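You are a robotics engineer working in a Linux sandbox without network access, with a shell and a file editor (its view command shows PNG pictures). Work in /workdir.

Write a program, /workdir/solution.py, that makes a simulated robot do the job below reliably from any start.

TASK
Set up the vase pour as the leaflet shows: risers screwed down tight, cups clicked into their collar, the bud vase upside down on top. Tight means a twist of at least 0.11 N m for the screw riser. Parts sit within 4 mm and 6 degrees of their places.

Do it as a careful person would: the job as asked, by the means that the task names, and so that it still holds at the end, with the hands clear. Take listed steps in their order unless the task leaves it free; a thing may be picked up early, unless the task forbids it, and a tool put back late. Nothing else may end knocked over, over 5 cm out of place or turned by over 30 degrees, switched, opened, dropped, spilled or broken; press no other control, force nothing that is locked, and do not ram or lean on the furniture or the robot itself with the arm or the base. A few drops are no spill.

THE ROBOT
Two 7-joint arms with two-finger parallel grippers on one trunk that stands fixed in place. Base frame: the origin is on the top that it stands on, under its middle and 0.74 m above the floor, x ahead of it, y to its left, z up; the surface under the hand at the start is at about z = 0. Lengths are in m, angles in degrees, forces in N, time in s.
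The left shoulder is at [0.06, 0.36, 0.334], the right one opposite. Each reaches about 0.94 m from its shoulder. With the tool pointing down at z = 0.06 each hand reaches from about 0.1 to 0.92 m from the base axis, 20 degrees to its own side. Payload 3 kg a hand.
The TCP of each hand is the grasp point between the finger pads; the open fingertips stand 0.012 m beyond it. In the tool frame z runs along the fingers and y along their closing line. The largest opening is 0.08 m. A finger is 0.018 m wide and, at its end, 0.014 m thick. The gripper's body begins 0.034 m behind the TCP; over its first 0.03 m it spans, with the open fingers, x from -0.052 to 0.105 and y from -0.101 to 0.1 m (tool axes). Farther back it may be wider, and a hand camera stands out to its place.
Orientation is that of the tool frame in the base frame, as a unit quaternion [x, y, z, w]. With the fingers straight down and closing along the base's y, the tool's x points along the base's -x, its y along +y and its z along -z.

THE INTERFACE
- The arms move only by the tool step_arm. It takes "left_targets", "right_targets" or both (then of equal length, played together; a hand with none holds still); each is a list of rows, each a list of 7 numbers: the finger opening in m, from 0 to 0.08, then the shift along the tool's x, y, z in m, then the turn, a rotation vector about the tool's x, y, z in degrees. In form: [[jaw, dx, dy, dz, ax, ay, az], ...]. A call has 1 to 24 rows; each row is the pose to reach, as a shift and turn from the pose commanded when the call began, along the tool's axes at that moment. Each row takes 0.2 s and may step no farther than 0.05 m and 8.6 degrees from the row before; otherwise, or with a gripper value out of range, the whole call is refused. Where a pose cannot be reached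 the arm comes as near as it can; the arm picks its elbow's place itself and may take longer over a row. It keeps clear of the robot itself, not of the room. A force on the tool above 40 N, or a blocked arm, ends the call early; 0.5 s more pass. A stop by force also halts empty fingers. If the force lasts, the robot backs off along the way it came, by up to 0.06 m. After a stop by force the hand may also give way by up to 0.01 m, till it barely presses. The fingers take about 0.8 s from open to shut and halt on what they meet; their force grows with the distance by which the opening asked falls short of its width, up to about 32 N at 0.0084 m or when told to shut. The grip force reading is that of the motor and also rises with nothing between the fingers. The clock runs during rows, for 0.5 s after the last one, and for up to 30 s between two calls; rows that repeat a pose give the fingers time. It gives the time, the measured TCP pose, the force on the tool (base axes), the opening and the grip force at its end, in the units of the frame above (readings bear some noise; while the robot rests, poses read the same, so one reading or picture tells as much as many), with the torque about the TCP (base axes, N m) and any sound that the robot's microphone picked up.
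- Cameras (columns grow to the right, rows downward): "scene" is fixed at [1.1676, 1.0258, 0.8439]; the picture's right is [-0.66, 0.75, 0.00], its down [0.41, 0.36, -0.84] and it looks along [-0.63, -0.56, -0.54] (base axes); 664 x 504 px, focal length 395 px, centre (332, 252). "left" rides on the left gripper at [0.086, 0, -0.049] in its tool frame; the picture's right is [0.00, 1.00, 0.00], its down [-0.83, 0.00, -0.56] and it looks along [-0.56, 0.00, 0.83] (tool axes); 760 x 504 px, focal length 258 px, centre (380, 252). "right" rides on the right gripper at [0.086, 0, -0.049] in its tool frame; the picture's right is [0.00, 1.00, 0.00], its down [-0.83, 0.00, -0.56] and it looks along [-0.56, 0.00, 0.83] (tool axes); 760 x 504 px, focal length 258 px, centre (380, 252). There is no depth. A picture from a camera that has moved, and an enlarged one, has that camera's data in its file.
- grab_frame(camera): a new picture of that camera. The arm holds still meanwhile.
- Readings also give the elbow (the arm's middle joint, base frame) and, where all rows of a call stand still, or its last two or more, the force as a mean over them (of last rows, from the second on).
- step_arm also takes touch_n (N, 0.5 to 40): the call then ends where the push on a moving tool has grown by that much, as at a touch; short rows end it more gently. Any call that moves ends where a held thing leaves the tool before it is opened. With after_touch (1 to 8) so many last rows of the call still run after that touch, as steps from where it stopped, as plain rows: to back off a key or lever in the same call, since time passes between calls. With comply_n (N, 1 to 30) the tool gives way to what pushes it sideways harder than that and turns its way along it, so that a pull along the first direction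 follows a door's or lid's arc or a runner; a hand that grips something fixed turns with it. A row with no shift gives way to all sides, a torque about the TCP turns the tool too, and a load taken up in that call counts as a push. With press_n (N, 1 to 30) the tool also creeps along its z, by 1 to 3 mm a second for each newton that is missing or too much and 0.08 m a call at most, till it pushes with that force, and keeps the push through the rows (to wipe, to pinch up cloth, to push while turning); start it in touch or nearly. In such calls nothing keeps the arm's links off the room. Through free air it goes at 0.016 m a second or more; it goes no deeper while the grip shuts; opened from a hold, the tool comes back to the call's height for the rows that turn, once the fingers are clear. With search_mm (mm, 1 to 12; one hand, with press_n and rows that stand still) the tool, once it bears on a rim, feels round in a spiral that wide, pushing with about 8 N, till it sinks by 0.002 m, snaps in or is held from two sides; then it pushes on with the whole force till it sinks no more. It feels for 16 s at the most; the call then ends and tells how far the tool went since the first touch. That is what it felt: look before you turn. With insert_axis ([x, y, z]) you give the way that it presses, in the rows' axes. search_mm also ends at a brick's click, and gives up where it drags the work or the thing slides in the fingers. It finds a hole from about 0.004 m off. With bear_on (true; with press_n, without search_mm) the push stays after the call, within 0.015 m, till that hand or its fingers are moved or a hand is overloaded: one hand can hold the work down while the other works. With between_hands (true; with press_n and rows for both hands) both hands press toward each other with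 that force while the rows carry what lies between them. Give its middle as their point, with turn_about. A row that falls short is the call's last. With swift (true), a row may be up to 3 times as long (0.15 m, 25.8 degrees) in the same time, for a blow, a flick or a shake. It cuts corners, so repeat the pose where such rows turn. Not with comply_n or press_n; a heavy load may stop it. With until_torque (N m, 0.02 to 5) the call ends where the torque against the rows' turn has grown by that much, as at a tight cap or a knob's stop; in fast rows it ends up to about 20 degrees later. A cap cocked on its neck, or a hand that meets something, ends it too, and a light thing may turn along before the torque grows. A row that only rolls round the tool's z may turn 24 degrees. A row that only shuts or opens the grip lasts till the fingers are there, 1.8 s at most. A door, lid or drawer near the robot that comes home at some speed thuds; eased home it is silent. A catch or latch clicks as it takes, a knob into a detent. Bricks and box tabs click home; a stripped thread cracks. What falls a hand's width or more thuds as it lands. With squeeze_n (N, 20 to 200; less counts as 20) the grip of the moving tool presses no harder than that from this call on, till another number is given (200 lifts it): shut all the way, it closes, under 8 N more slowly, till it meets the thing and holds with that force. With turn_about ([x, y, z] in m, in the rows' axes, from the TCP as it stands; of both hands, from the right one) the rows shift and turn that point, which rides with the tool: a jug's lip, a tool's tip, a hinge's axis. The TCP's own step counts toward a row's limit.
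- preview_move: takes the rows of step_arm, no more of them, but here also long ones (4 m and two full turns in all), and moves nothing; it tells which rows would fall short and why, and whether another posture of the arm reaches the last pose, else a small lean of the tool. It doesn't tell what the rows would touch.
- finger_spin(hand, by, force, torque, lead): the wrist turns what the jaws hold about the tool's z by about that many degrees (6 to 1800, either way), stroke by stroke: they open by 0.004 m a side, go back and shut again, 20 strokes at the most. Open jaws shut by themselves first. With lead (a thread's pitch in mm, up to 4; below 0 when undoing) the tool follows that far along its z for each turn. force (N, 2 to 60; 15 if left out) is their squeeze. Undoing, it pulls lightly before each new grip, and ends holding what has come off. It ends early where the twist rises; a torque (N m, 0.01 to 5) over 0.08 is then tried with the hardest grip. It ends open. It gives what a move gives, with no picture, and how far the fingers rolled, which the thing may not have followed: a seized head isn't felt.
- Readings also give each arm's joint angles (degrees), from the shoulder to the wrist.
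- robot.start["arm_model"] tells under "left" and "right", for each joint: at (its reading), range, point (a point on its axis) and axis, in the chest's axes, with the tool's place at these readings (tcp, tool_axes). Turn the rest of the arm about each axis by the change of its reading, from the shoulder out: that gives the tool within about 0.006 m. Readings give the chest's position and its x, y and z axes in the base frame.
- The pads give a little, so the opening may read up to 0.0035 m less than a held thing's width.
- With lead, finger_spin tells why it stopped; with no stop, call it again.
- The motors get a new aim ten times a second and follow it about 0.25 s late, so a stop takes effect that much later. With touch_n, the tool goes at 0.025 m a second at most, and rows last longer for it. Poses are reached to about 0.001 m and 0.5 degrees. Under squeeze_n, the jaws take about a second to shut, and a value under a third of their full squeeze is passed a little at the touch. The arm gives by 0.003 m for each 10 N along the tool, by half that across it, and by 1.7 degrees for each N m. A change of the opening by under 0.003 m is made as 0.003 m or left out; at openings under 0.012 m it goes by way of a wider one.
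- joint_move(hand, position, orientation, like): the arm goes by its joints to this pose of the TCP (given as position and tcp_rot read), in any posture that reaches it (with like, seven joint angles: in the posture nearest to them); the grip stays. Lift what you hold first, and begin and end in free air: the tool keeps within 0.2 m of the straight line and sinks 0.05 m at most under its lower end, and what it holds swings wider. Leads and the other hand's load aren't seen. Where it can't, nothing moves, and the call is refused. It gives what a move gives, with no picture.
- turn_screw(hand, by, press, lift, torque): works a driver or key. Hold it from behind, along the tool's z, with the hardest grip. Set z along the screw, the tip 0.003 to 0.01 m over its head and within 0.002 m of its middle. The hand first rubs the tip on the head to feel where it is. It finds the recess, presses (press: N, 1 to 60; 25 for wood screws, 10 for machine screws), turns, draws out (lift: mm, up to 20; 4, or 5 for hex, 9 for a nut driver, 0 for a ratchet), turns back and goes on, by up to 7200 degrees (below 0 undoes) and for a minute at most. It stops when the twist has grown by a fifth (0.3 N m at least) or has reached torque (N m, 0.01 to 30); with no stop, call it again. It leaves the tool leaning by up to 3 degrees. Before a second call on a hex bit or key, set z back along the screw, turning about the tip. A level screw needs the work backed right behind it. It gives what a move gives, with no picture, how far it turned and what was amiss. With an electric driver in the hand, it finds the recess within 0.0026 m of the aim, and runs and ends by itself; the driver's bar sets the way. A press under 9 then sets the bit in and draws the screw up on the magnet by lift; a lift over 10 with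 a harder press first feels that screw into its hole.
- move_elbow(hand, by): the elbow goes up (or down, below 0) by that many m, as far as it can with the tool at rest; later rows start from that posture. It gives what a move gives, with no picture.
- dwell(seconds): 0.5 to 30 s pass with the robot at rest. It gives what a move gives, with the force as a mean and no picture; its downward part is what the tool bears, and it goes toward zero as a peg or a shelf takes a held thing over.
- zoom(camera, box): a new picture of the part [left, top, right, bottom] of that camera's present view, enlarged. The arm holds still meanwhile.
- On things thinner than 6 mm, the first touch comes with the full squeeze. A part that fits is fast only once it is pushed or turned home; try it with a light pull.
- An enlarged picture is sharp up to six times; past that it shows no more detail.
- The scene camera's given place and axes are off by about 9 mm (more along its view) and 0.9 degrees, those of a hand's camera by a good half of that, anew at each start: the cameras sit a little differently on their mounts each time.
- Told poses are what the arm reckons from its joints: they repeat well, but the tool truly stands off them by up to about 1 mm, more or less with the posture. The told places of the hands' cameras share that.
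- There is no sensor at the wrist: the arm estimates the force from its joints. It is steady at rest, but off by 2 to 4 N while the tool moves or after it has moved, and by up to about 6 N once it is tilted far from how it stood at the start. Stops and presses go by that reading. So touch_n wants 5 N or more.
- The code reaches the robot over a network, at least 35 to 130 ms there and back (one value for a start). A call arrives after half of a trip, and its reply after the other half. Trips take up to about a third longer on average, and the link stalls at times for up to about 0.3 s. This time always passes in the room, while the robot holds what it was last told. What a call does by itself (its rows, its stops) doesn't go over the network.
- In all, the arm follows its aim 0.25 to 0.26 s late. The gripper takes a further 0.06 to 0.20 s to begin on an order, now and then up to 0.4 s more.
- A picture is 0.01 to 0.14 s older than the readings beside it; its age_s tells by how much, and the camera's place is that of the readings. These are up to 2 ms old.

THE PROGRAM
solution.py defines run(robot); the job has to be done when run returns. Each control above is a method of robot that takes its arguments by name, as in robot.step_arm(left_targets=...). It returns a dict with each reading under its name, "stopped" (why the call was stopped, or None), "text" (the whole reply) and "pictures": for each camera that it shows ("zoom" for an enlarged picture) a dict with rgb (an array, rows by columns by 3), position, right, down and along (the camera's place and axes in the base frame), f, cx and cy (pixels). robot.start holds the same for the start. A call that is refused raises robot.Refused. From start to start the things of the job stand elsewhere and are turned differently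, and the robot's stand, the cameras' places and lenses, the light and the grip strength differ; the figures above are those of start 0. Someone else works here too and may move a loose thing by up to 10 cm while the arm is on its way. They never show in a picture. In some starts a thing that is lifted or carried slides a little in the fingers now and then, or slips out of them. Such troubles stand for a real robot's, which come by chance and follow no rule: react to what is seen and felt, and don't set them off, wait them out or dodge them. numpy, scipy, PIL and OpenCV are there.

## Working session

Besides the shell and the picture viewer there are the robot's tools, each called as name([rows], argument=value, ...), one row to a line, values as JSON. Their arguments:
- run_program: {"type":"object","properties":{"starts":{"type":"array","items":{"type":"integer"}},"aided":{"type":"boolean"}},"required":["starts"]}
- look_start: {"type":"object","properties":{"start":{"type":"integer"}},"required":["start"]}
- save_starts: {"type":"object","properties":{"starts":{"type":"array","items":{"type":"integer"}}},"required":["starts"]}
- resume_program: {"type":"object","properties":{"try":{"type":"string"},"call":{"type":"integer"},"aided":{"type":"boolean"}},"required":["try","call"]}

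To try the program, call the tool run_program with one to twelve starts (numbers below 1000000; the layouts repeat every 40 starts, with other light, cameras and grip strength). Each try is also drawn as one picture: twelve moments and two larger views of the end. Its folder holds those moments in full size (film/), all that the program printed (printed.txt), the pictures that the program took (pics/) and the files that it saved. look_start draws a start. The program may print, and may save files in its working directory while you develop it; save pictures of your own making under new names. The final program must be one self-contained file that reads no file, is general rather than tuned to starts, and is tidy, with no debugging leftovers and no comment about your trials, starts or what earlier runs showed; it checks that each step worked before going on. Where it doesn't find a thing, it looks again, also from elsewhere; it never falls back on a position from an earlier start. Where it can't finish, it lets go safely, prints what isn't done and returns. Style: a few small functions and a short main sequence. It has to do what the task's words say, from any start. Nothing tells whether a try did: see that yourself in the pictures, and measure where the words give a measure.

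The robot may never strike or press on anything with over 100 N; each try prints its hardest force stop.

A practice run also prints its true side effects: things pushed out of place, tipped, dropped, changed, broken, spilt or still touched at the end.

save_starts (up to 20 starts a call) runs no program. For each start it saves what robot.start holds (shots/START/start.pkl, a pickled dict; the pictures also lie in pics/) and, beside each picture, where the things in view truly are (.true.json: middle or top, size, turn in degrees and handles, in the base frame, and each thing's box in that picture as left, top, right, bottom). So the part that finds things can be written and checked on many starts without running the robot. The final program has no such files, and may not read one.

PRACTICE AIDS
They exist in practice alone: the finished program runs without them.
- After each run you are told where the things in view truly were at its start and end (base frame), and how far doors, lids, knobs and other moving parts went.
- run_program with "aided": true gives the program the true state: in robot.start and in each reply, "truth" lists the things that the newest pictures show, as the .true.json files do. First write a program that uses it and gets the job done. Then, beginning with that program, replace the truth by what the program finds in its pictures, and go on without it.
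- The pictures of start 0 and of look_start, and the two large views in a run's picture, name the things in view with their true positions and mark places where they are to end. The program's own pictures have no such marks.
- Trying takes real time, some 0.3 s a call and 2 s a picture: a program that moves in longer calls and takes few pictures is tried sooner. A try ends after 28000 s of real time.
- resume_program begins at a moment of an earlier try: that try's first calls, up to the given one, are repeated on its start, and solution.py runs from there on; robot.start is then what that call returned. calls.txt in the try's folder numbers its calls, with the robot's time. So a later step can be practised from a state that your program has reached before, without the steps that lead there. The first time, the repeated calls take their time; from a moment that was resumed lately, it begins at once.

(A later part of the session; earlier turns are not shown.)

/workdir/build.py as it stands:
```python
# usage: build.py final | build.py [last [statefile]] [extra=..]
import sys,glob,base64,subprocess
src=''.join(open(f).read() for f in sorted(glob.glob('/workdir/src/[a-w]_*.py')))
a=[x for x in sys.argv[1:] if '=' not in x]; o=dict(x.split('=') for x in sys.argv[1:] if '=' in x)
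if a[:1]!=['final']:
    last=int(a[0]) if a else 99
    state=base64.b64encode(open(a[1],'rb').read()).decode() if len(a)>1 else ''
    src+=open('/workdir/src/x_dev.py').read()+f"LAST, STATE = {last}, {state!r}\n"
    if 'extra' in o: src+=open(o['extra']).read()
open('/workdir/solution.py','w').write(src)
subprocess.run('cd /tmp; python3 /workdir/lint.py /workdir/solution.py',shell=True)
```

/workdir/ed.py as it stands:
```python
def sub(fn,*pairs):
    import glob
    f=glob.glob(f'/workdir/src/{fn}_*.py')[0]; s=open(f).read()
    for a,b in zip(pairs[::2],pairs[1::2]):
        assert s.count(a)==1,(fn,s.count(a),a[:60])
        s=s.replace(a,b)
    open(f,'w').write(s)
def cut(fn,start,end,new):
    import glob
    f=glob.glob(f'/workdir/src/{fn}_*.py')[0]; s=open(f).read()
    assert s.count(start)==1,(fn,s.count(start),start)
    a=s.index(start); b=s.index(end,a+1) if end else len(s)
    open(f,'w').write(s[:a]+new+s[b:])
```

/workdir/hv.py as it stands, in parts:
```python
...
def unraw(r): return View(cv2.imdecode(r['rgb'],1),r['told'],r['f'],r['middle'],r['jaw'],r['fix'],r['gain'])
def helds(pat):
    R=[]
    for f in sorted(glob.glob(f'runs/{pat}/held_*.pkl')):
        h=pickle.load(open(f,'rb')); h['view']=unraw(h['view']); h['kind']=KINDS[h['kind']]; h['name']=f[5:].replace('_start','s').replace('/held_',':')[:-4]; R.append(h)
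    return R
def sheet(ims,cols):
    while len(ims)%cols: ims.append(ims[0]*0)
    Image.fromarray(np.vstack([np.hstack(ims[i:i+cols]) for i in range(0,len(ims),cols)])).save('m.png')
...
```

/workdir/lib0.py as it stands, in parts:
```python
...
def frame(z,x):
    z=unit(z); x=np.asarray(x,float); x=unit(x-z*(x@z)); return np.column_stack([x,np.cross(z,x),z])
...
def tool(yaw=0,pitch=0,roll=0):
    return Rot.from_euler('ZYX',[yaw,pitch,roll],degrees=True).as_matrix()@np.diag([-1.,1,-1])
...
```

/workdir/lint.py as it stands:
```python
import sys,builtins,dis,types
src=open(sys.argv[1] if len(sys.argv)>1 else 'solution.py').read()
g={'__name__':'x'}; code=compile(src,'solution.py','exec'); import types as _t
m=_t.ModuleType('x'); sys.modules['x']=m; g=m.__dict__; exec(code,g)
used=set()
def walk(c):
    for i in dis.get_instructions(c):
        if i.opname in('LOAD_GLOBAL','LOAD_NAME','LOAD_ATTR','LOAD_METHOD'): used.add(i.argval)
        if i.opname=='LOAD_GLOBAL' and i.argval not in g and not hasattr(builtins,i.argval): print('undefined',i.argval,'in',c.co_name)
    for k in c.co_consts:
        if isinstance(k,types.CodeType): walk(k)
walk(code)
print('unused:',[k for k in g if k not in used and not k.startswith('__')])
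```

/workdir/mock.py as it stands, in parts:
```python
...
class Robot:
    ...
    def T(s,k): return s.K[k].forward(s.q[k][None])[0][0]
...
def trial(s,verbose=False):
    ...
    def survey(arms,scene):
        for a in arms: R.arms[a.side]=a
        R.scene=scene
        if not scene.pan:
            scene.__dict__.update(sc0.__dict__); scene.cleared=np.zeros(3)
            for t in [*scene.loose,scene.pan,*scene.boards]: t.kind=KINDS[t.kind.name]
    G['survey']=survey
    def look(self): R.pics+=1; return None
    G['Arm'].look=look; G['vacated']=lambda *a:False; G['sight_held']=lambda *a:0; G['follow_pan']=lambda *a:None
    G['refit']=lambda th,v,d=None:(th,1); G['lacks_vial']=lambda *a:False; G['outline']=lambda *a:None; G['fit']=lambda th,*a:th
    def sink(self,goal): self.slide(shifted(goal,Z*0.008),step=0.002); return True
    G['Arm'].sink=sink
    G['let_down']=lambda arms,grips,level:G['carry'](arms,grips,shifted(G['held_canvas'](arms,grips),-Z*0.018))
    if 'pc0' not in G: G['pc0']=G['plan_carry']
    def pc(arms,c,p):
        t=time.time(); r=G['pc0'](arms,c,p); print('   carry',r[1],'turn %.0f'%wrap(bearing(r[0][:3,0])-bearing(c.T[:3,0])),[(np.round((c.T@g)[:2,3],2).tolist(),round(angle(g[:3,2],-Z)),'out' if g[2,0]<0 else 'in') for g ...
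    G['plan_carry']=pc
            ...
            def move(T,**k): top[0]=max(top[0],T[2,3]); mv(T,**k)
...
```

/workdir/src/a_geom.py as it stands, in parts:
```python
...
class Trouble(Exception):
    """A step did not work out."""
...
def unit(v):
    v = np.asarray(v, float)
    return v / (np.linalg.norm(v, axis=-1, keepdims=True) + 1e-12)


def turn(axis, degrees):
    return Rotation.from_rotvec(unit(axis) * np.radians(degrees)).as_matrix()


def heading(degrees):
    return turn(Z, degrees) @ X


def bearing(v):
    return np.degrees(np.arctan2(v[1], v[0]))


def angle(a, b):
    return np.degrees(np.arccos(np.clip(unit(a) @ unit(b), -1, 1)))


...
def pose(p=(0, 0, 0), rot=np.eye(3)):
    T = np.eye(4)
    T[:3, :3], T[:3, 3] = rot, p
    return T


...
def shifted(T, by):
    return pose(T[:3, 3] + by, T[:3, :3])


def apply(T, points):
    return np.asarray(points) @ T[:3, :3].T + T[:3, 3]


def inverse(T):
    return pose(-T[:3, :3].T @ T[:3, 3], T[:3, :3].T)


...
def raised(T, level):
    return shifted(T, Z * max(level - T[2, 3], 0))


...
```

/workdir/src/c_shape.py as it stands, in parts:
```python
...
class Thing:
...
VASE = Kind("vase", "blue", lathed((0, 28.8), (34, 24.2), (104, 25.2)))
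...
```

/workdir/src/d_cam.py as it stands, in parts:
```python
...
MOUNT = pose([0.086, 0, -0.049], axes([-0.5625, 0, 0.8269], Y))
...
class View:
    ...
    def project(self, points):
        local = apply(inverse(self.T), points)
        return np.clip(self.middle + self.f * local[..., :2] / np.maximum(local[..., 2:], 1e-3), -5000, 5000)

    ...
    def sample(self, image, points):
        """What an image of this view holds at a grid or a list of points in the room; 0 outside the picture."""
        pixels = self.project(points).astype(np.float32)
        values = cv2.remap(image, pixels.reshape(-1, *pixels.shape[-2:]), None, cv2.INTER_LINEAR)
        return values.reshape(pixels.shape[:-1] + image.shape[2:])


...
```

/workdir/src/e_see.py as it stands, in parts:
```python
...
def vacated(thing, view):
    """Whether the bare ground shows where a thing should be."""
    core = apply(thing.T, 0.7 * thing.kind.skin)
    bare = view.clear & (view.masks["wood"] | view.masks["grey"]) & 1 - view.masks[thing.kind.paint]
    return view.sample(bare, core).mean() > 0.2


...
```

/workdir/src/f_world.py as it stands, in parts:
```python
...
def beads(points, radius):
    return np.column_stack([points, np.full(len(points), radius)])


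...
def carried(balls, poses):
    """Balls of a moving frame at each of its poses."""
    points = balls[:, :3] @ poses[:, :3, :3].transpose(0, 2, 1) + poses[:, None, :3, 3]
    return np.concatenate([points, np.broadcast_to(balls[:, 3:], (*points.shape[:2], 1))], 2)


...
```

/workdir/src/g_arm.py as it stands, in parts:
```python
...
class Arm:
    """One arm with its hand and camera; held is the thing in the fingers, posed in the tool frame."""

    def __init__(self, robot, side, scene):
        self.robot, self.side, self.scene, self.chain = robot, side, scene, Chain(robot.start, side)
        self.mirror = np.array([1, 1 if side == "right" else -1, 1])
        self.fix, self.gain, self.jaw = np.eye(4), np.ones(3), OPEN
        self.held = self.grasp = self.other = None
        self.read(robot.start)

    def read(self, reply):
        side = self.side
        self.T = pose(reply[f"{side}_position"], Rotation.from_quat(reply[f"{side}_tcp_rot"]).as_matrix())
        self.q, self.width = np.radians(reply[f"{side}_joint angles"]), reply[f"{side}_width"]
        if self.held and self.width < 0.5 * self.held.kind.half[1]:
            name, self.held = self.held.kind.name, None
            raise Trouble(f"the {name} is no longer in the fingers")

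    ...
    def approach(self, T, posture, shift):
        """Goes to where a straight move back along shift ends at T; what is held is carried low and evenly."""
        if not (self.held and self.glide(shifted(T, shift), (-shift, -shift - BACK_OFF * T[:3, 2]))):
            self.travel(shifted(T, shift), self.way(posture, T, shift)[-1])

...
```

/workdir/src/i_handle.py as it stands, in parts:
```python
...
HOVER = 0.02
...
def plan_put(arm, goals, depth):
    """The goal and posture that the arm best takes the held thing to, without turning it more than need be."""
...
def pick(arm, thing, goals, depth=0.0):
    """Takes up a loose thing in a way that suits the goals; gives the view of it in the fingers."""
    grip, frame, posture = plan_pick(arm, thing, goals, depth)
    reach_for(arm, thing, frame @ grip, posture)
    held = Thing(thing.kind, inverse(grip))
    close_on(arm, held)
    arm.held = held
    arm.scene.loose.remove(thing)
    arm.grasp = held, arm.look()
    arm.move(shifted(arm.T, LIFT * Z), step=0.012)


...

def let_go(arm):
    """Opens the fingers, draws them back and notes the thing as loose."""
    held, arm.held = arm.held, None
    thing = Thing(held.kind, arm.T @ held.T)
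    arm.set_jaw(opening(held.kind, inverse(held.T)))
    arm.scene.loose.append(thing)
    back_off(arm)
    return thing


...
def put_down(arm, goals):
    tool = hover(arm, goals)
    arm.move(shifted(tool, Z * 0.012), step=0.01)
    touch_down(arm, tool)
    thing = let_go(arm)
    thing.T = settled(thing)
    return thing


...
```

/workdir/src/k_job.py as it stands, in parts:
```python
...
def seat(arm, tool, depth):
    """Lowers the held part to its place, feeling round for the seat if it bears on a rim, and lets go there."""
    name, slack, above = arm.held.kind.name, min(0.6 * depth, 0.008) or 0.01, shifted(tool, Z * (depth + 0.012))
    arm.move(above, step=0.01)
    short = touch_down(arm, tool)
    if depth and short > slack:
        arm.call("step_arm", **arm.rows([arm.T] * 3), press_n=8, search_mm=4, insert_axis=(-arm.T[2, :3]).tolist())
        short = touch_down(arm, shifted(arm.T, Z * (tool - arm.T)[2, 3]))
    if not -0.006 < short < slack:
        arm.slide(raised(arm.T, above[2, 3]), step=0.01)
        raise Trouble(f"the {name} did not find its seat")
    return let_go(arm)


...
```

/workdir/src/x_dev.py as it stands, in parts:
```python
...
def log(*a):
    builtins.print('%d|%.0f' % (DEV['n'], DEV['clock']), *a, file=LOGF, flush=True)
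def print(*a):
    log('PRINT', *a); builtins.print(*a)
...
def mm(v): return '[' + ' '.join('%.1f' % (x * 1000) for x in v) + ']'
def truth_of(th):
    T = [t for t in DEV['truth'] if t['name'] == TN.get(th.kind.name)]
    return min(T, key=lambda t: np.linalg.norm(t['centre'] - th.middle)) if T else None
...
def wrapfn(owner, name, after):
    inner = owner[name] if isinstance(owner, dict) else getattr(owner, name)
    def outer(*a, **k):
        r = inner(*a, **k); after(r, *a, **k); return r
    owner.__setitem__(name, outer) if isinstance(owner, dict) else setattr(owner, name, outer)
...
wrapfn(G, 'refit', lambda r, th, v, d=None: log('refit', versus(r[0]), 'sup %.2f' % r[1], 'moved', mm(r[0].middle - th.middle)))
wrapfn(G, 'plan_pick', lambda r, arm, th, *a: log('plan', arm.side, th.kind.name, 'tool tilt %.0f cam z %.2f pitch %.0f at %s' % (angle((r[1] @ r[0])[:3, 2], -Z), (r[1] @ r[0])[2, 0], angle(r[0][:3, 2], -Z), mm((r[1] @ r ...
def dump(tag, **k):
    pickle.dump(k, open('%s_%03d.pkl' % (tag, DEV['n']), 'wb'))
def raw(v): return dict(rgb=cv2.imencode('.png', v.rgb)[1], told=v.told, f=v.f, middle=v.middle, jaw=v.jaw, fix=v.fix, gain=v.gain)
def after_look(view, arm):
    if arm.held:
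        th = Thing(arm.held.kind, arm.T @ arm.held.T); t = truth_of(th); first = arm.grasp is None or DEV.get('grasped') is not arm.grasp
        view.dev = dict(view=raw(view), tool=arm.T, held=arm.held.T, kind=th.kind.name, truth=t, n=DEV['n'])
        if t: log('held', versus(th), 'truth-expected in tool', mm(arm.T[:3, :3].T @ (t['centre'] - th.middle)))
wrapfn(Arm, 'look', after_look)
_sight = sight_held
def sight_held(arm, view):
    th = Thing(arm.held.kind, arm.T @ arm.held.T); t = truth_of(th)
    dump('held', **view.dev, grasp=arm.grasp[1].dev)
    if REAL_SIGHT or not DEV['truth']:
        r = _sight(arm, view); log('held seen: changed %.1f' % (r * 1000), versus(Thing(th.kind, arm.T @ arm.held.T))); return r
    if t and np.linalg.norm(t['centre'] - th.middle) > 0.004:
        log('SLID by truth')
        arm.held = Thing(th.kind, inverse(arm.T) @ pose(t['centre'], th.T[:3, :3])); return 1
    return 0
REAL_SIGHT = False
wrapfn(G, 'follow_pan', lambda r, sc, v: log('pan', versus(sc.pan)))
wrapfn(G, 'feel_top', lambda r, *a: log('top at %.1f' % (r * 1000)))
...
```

View /workdir/m.png

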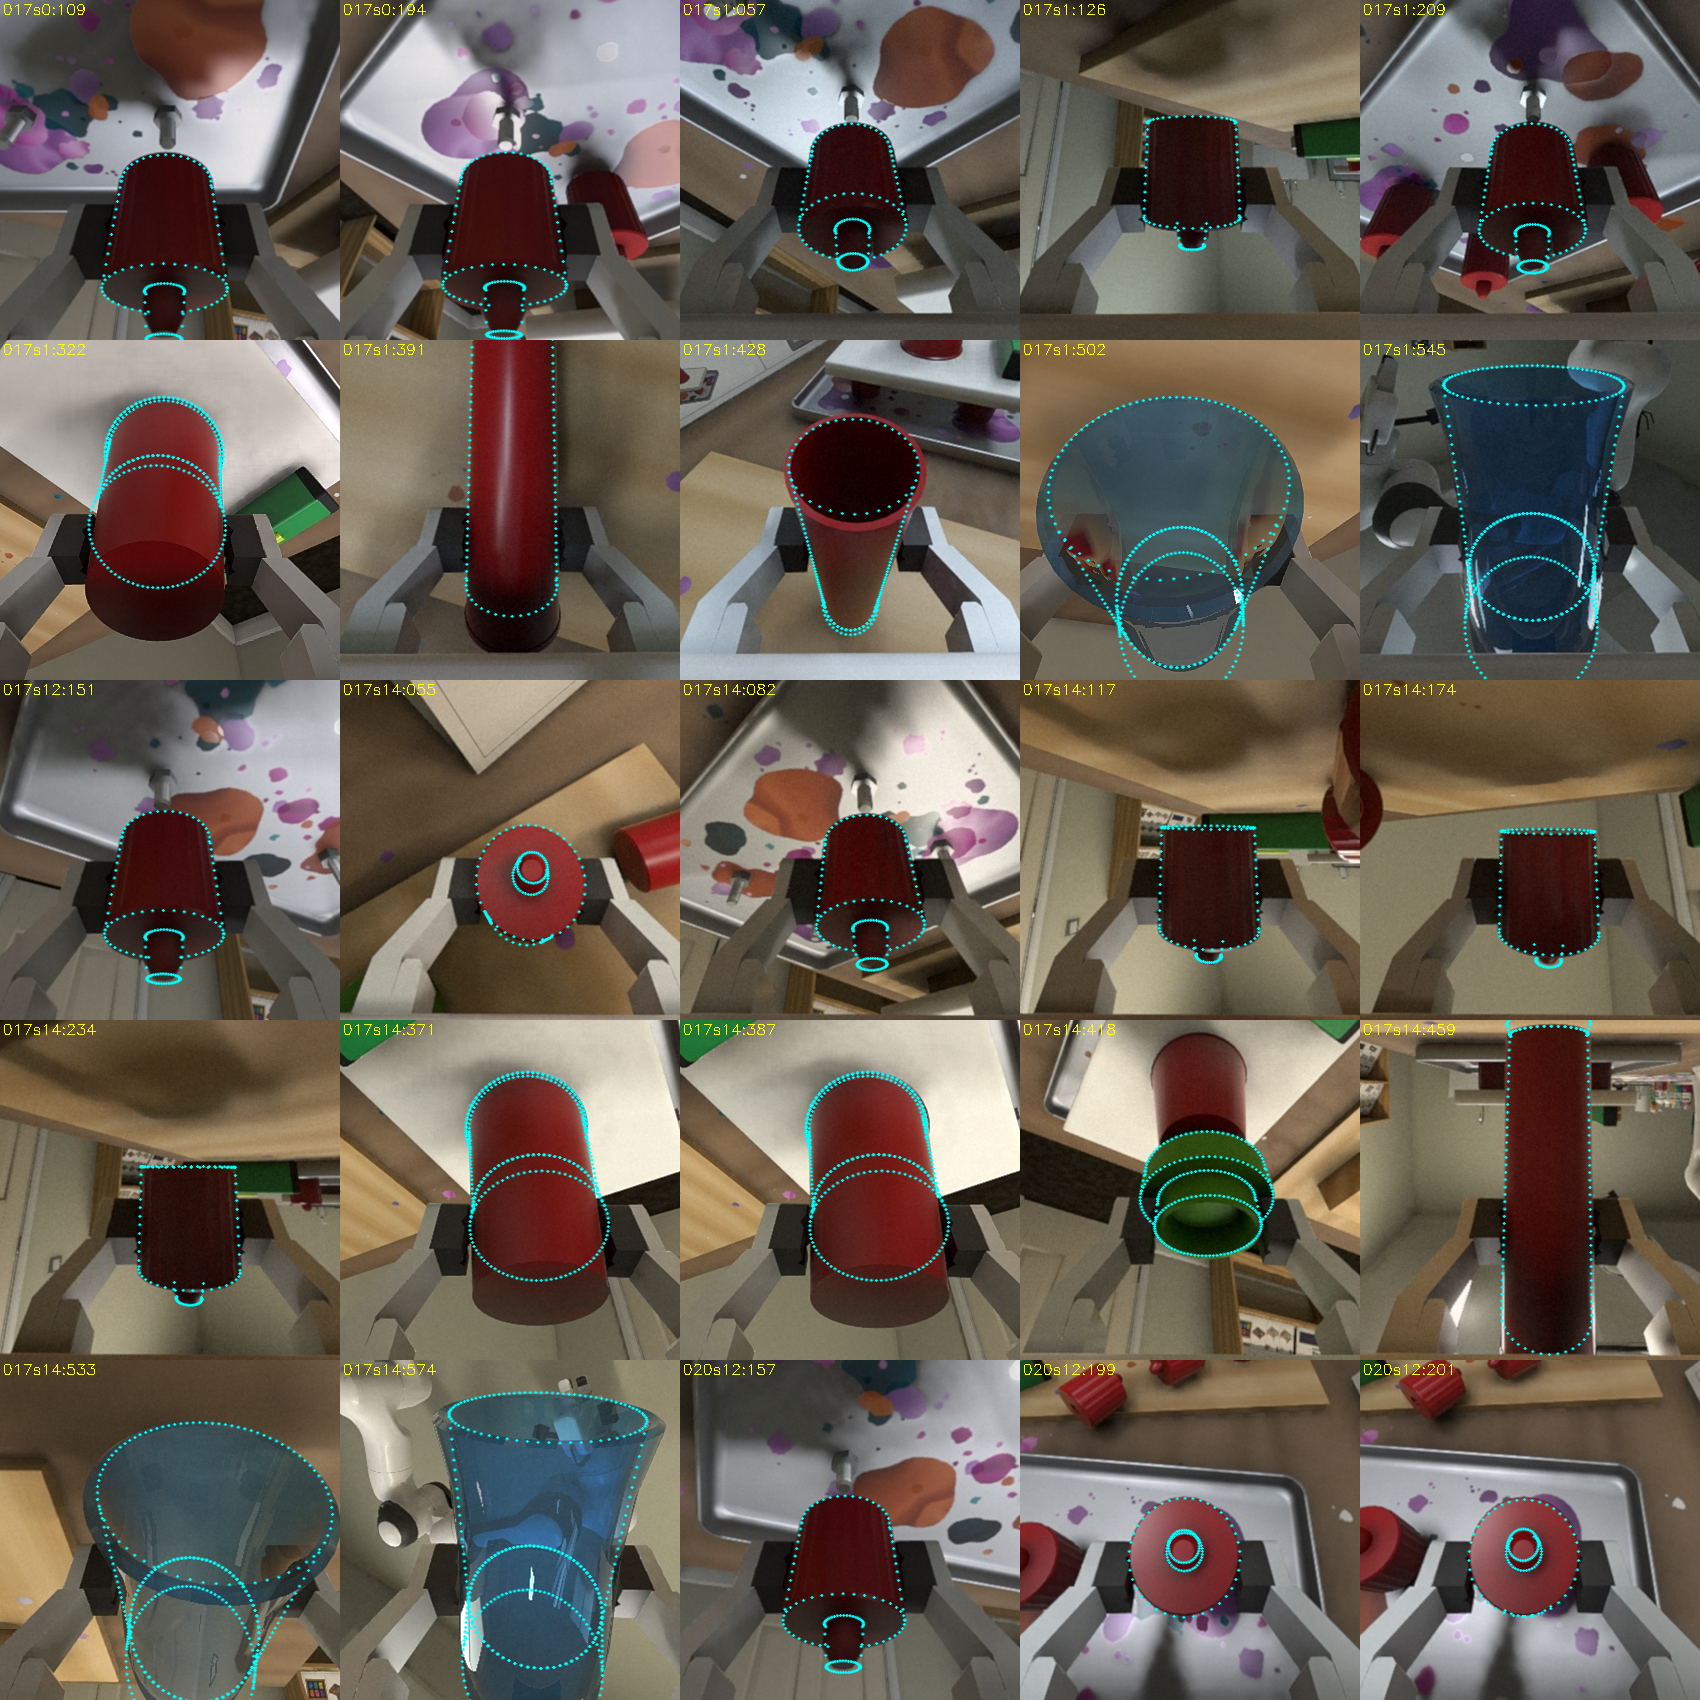

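```bash
cd /workdir && python3 - <<'E'
from ed import *
s=open('src/e_see.py').read()
s+='''

# ---------------------------------------------------------------- watching what is held

SLIDES = np.array([pose((x / 1000, 0, z / 1000), turn(Y, a))
                   for x, z, a in product(range(-14, 15), range(-14, 15), range(-21, 22, 3))])


def creases(thing, view):
    """Points on the rims and flanks of a thing that a view shows, and the way in which each edge runs."""
    around, found = np.array([heading(a) for a in range(0, 360, 9)]), []
    for piece in thing.kind.pieces:
        rims = [apply(thing.T, np.clip(around * 1.7, -1, 1) * (x, y, 0) + r * around + z * Z) for z, x, y, r, _ in piece]
        hull = np.vstack(rims)[cv2.convexHull(np.float32(view.project(np.vstack(rims))), returnPoints=False)[:, 0]]
        for loop in (*rims, hull):
            found += [np.linspace((a, b - a), (b, b - a), 1 + int(np.linalg.norm(b - a) / 0.003), endpoint=False)
                      for a, b in zip(loop, np.roll(loop, 1, 0)) if loop is not hull or abs((b - a) @ thing.axis) > 0.001]
    points, tangents = np.vstack(found).transpose(1, 0, 2)
    sight = points + np.multiply.outer((0.002, 0.005, 0.01, 0.02, 0.04), unit(view.eye - points))
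    shown = (thing.distance(sight).min(0) > -0.0004) | (thing.kind is VASE)
    return points[shown], tangents[shown]


def edge_strength(view, points, slopes):
    """For sets of points, how plainly the view shows an edge through each that has its slope (in eighths of a half turn)."""
    image = np.log(cv2.GaussianBlur(view.rgb.astype(np.float32), (0, 0), 1.2) + 15)
    gradient = np.stack([cv2.Sobel(image, -1, *order, scale=1 / 8) for order in ((1, 0), (0, 1))], -1)
    strength = np.zeros(points.shape[:2])
    for slope in set(slopes):
        along, across = np.abs(gradient @ np.float32(turn(Z, 22.5 * slope)[:2, :2])).max(2).transpose(2, 0, 1)
        edges = np.where(view.clear, 1 - 1 / (1 + 25 * np.maximum(across - along, 0)), np.float32(0.1))
        strength[:, slopes == slope] = view.sample(cv2.GaussianBlur(edges, (0, 0), 1.2), points[:, slopes == slope])
    return strength


def slide_between(held, before, after):
    """How a thing has slid between the pads from one view to the next, and by how far; all in the tool frame."""
    before, after = replace(before, told=MOUNT), replace(after, told=MOUNT)
    points, tangents = creases(held, before)
    slopes = np.round(bearing((before.project(points + 0.01 * tangents) - before.project(points)).T) / 22.5) % 8
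    beside = points + np.multiply.outer(np.linspace(-0.0025, 0.0025, 21), unit(np.cross(tangents, points - before.eye)))
    strength = edge_strength(before, beside, slopes)
    points, weights = beside[strength.argmax(0), np.arange(len(points))], strength.max(0) ** 2
    moved = carried(beads(points, 0), SLIDES)[..., :3]
    distances = np.linalg.norm(moved - points, axis=2).mean(1)
    best = np.argmax(edge_strength(after, moved, slopes) @ weights / weights.sum() - 4 * distances)
    return SLIDES[best], distances[best]
'''
open('src/e_see.py','w').write(s)
cut('i','def sight_held','def let_go','''def check_hold(arm, view):
    """Notes how the held thing sits between the pads by now; one that has slid far has to be gripped anew."""
    slide, distance = slide_between(arm.held, arm.grasp, view)
    if distance > 0.0018:
        arm.held, arm.grasp = Thing(arm.held.kind, slide @ arm.held.T), view
    if distance > 0.0035:
        raise Trouble(f"the {arm.held.kind.name} has slid in the fingers")


def hover(arm, goals, depth=0.0, base=None):
    """Carries the held thing over the best of the goals; gives the tool pose that puts it there."""
    goal, posture = plan_put(arm, goals, depth)
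    arm.approach(goal @ inverse(arm.held.T), posture, Z * (depth + HOVER))
    view = arm.look()
    check_hold(arm, view)
    if base and vacated(base, view):
        raise Trouble(f"the {base.kind.name} has moved")
    return goal @ inverse(arm.held.T)


def touch_down(arm, tool):
    """Lowers the held thing till it bears; gives how far above tool that was."""
    arm.move(raised(tool, arm.T[2, 3]), step=0.01)
    arm.sink(shifted(tool, -Z * 0.012))
    return arm.T[2, 3] - tool[2, 3]


''')
sub('i',"""    tool = hover(arm, goals)
    arm.move(shifted(tool, Z * 0.012), step=0.01)
    touch_down(arm, tool)
""","""    touch_down(arm, hover(arm, goals))
""","arm.grasp = held, arm.look()","arm.grasp = arm.look()",
'''in a way that suits the goals; gives the view of it in the fingers."""''','''in a way that suits the goals, and keeps a view of it in the fingers."""''')
sub('k',"""    name, slack, above = arm.held.kind.name, min(0.6 * depth, 0.008) or 0.01, shifted(tool, Z * (depth + 0.012))
    arm.move(above, step=0.01)
""","""    name, slack, above = arm.held.kind.name, min(0.6 * depth, 0.008) or 0.01, arm.T
""")
sub('g','held is the thing in the fingers, posed in the tool frame."""','held is the thing in the fingers, posed in the tool frame, and grasp a view of it."""')
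s=open('src/x_dev.py').read()
a=s.index('def after_look'); b=s.index("wrapfn(G, 'follow_pan'")
s=s[:a]+'''def after_look(view, arm):
    if arm.held:
        DEV['arm'] = arm
        th = Thing(arm.held.kind, arm.T @ arm.held.T); t = truth_of(th)
        view.dev = dict(view=raw(view), tool=arm.T, held=arm.held.T, kind=th.kind.name, truth=t, n=DEV['n'])
wrapfn(Arm, 'look', after_look)
_slide = slide_between
def slide_between(held, before, after):
    arm = DEV['arm']; dump('held', **after.dev, grasp=before.dev)
    S, d = _slide(held, before, after); new = Thing(held.kind, S @ held.T); s = ''
    if after.dev['truth'] and before.dev['truth']:
        a, b = (apply(inverse(v.dev['tool']), v.dev['truth']['centre']) for v in (before, after))
        s = 'TRUE slide %s off %s tilt %s' % (mm(b - a), mm(b - new.middle), after.dev['truth']['tilt'])
    log('hold', held.kind.name, 'd %.1f' % (d * 1000), mm(new.middle - held.middle), 'rot %.0f' % np.degrees(np.arcsin(S[0, 2])), s)
    return S, d
'''+s[b:]
open('src/x_dev.py','w').write(s)
E
cat > t28.py <<'E'
from hv import *
import time
ims=[]
for h in helds(sys.argv[1]):
    held=Thing(h['kind'],h['grasp']['held']); v=h['view']; g=unraw(h['grasp']['view'])
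    t0=time.time(); S,d=slide_between(held,g,v); th=Thing(held.kind,S@held.T)
    ts=np.zeros(3)
    if h['truth'] and h['grasp']['truth']:
        a,b=(apply(inverse(x['tool']),x['truth']['centre']) for x in (h['grasp'],h)); ts=b-a
    if d>0.0018 or np.linalg.norm(ts)>0.002 or len(sys.argv)>2:
        print(h['name'],h['kind'].name,'pitch %.0f'%angle(held.axis,-Z),'d %.1f'%(d*1000),((th.middle-held.middle)[[0,2]]*1000).round(1),'rot %.0f'%np.degrees(np.arcsin(S[0,2])),'true',(ts[[0,2]]*1000).round(1),'ttilt',h['truth'] and h['truth']['tilt'],'t %.1f'%(time.time()-t0))
        for w,t in((g,held),(v,th)):
            im=w.rgb.copy(); w=replace(w,told=MOUNT)
            for p in w.project(creases(t,w)[0]): cv2.circle(im,tuple((p*16).astype(int).tolist()),14,(0,255,255),-1,cv2.LINE_AA,4)
            im=cv2.resize(im[144:504,200:560],(270,270),interpolation=cv2.INTER_AREA); cv2.putText(im,h['name'],(2,14),0,0.5,(255,255,0)); ims.append(im)
if ims: sheet(ims,6)
E
sed -i "s/G\['sight_held'\]=lambda \*a:0/G['check_hold']=lambda *a:0/; s/self.slide(shifted(goal,Z\*0.008),step=0.002)/self.slide(shifted(goal,Z*(0.012 if self.held or self.jaw==0 else 0.008)),step=0.002)/" mock.py
python3 t28.py '020*' all; python3 build.py final; bash mall.sh | grep -v carry
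```

```text
020s12:132 riser pitch 60 d 0.0 [0. 0.] rot 0 true [0.2 0.4] ttilt 16 t 1.1
020s12:157 riser pitch 0 d 0.0 [0. 0.] rot 0 true [-0.1  0.2] ttilt 0 t 1.1
020s12:199 riser pitch 67 d 4.5 [1.8 6.6] rot 9 true [2.2 7.1] ttilt 10 t 1.1
020s12:201 riser pitch 67 d 4.9 [0.5 6.4] rot 6 true [1.8 7.3] ttilt 11 t 1.0
020s2:060 riser pitch 0 d 0.0 [0. 0.] rot 0 true [-1.1  0.3] ttilt 0 t 1.0
020s2:101 riser pitch 38 d 1.4 [-1.  1.] rot 0 true [0.4 0.6] ttilt 1 t 0.9
unused: ['run']
  1 0 sim 1153 s, calls 276, pics 88, cpu 26 built 10
  1 2 sim 1175 s, calls 295, pics 95, cpu 23 built 10
  1 Setback: no room to handle the riser
  1 4 sim 1234 s, calls 326, pics 106, cpu 44 built 10
  1 Setback: no room to handle the riser
  3 Setback: no room to handle the level
  1 6 sim 1252 s, calls 334, pics 123, cpu 36 built 10
  1 8 sim 1174 s, calls 294, pics 95, cpu 26 built 10
  1 10 sim 1150 s, calls 282, pics 88, cpu 25 built 10
  1 12 sim 1168 s, calls 290, pics 95, cpu 19 built 10
  1 14 sim 1156 s, calls 285, pics 88, cpu 21 built 10
  4 Setback: no room to handle the riser
  1 16 sim 1301 s, calls 369, pics 131, cpu 32 built 10
  1 1 sim 1116 s, calls 257, pics 81, cpu 17 built 10
  1 Setback: no room to handle the riser
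  1 3 sim 1186 s, calls 299, pics 97, cpu 25 built 10
  1 5 sim 1146 s, calls 276, pics 81, cpu 24 built 10
  1 7 sim 1219 s, calls 316, pics 104, cpu 41 built 10
  1 Setback: no room to handle the riser
  1 9 sim 1192 s, calls 306, pics 104, cpu 31 built 10
  1 Setback: no room to handle the riser
  1 11 sim 1200 s, calls 305, pics 104, cpu 21 built 10
  1 13 sim 1142 s, calls 275, pics 81, cpu 20 built 10
  3 Setback: no room to handle the riser
  1 15 sim 1227 s, calls 326, pics 108, cpu 25 built 10
```

```bash
cd /workdir && python3 build.py 1
```

```text
unused: []
```

resume_program(try="020_start12", call=1, aided=true)

```text
start 12: the program ran to its end; ended at 403 s after 151 calls; force stops 0; side effects: none; picture: runs/021_start12/film.png
truly, at the start (base frame, m): drip pan middle [0.555, 0.02, 0.014], turned 87.0 degrees; white canvas middle [0.591, 0.313, 0.045], turned 93.0 degrees; pocket level middle [0.682, -0.185, 0.023], turned -145.0 degrees; wide cup middle [0.442, 0.268, 0.047], turned -171.0 degrees; bud vase middle [0.325, 0.299, 0.052], turned 157.0 degrees; screw riser middle [0.623, -0.333, 0.026], turned -62.0 degrees; screw riser middle [0.6, -0.251, 0.026], turned -74.0 degrees; screw riser middle [0.527, -0.212, 0.026], turned 128.0 degrees; screw riser middle [0.583, -0.174, 0.026], turned -39.0 degrees; cup collar middle [0.509, -0.379, 0.022], turned 178.0 degrees; slim cup middle [0.463, -0.244, 0.067], turned 93.0 degrees; parts board middle [0.545, -0.28, 0.005], turned 93.0 degrees; parts board middle [0.541, 0.311, 0.025], turned 93.0 degrees; paint-stained t-shirt middle [0.29, -0.535, 0.054], its own corners (two of the hem, then the upper outer ends) [[0.269, -0.629, 0.002], [0.273, -0.592, 0.001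], [0.368, -0.634, 0.021], [0.306, -0.63, 0.002]], the middle of its top edge [0.289, -0.486, 0.099], 12% lying open
truly, at the end (base frame, m): drip pan middle [0.554, 0.018, 0.014], turned 86.0 degrees; white canvas middle [0.591, 0.313, 0.045], turned 93.0 degrees; pocket level middle [0.682, -0.185, 0.023], turned -145.0 degrees; wide cup middle [0.442, 0.268, 0.047], turned -171.0 degrees; bud vase middle [0.325, 0.299, 0.052], turned 157.0 degrees; screw riser middle [0.587, -0.048, 0.035], turned 16.0 degrees; screw riser middle [0.6, -0.251, 0.026], turned -74.0 degrees; screw riser middle [0.527, -0.212, 0.026], turned 128.0 degrees; screw riser middle [0.583, -0.174, 0.026], turned -39.0 degrees; cup collar middle [0.509, -0.379, 0.022], turned 178.0 degrees; slim cup middle [0.463, -0.244, 0.067], turned 93.0 degrees; parts board middle [0.545, -0.28, 0.005], turned 93.0 degrees; leaflet middle [0.262, -0.005, 0.133], turned 91.0 degrees; parts board middle [0.541, 0.311, 0.025], turned 93.0 degrees
Setback: the riser has moved
Setback: the riser is no longer in the fingers
```

```bash
cd /workdir && grep "hold" runs/021_start12/log.txt; python3 build.py
```

```text
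129|205 hold riser d 3.2 [-3.0 0.0 1.0] rot 0 TRUE slide [-0.7 0.6 0.3] off [2.3 -0.0 0.7] tilt 1
unused: []
```

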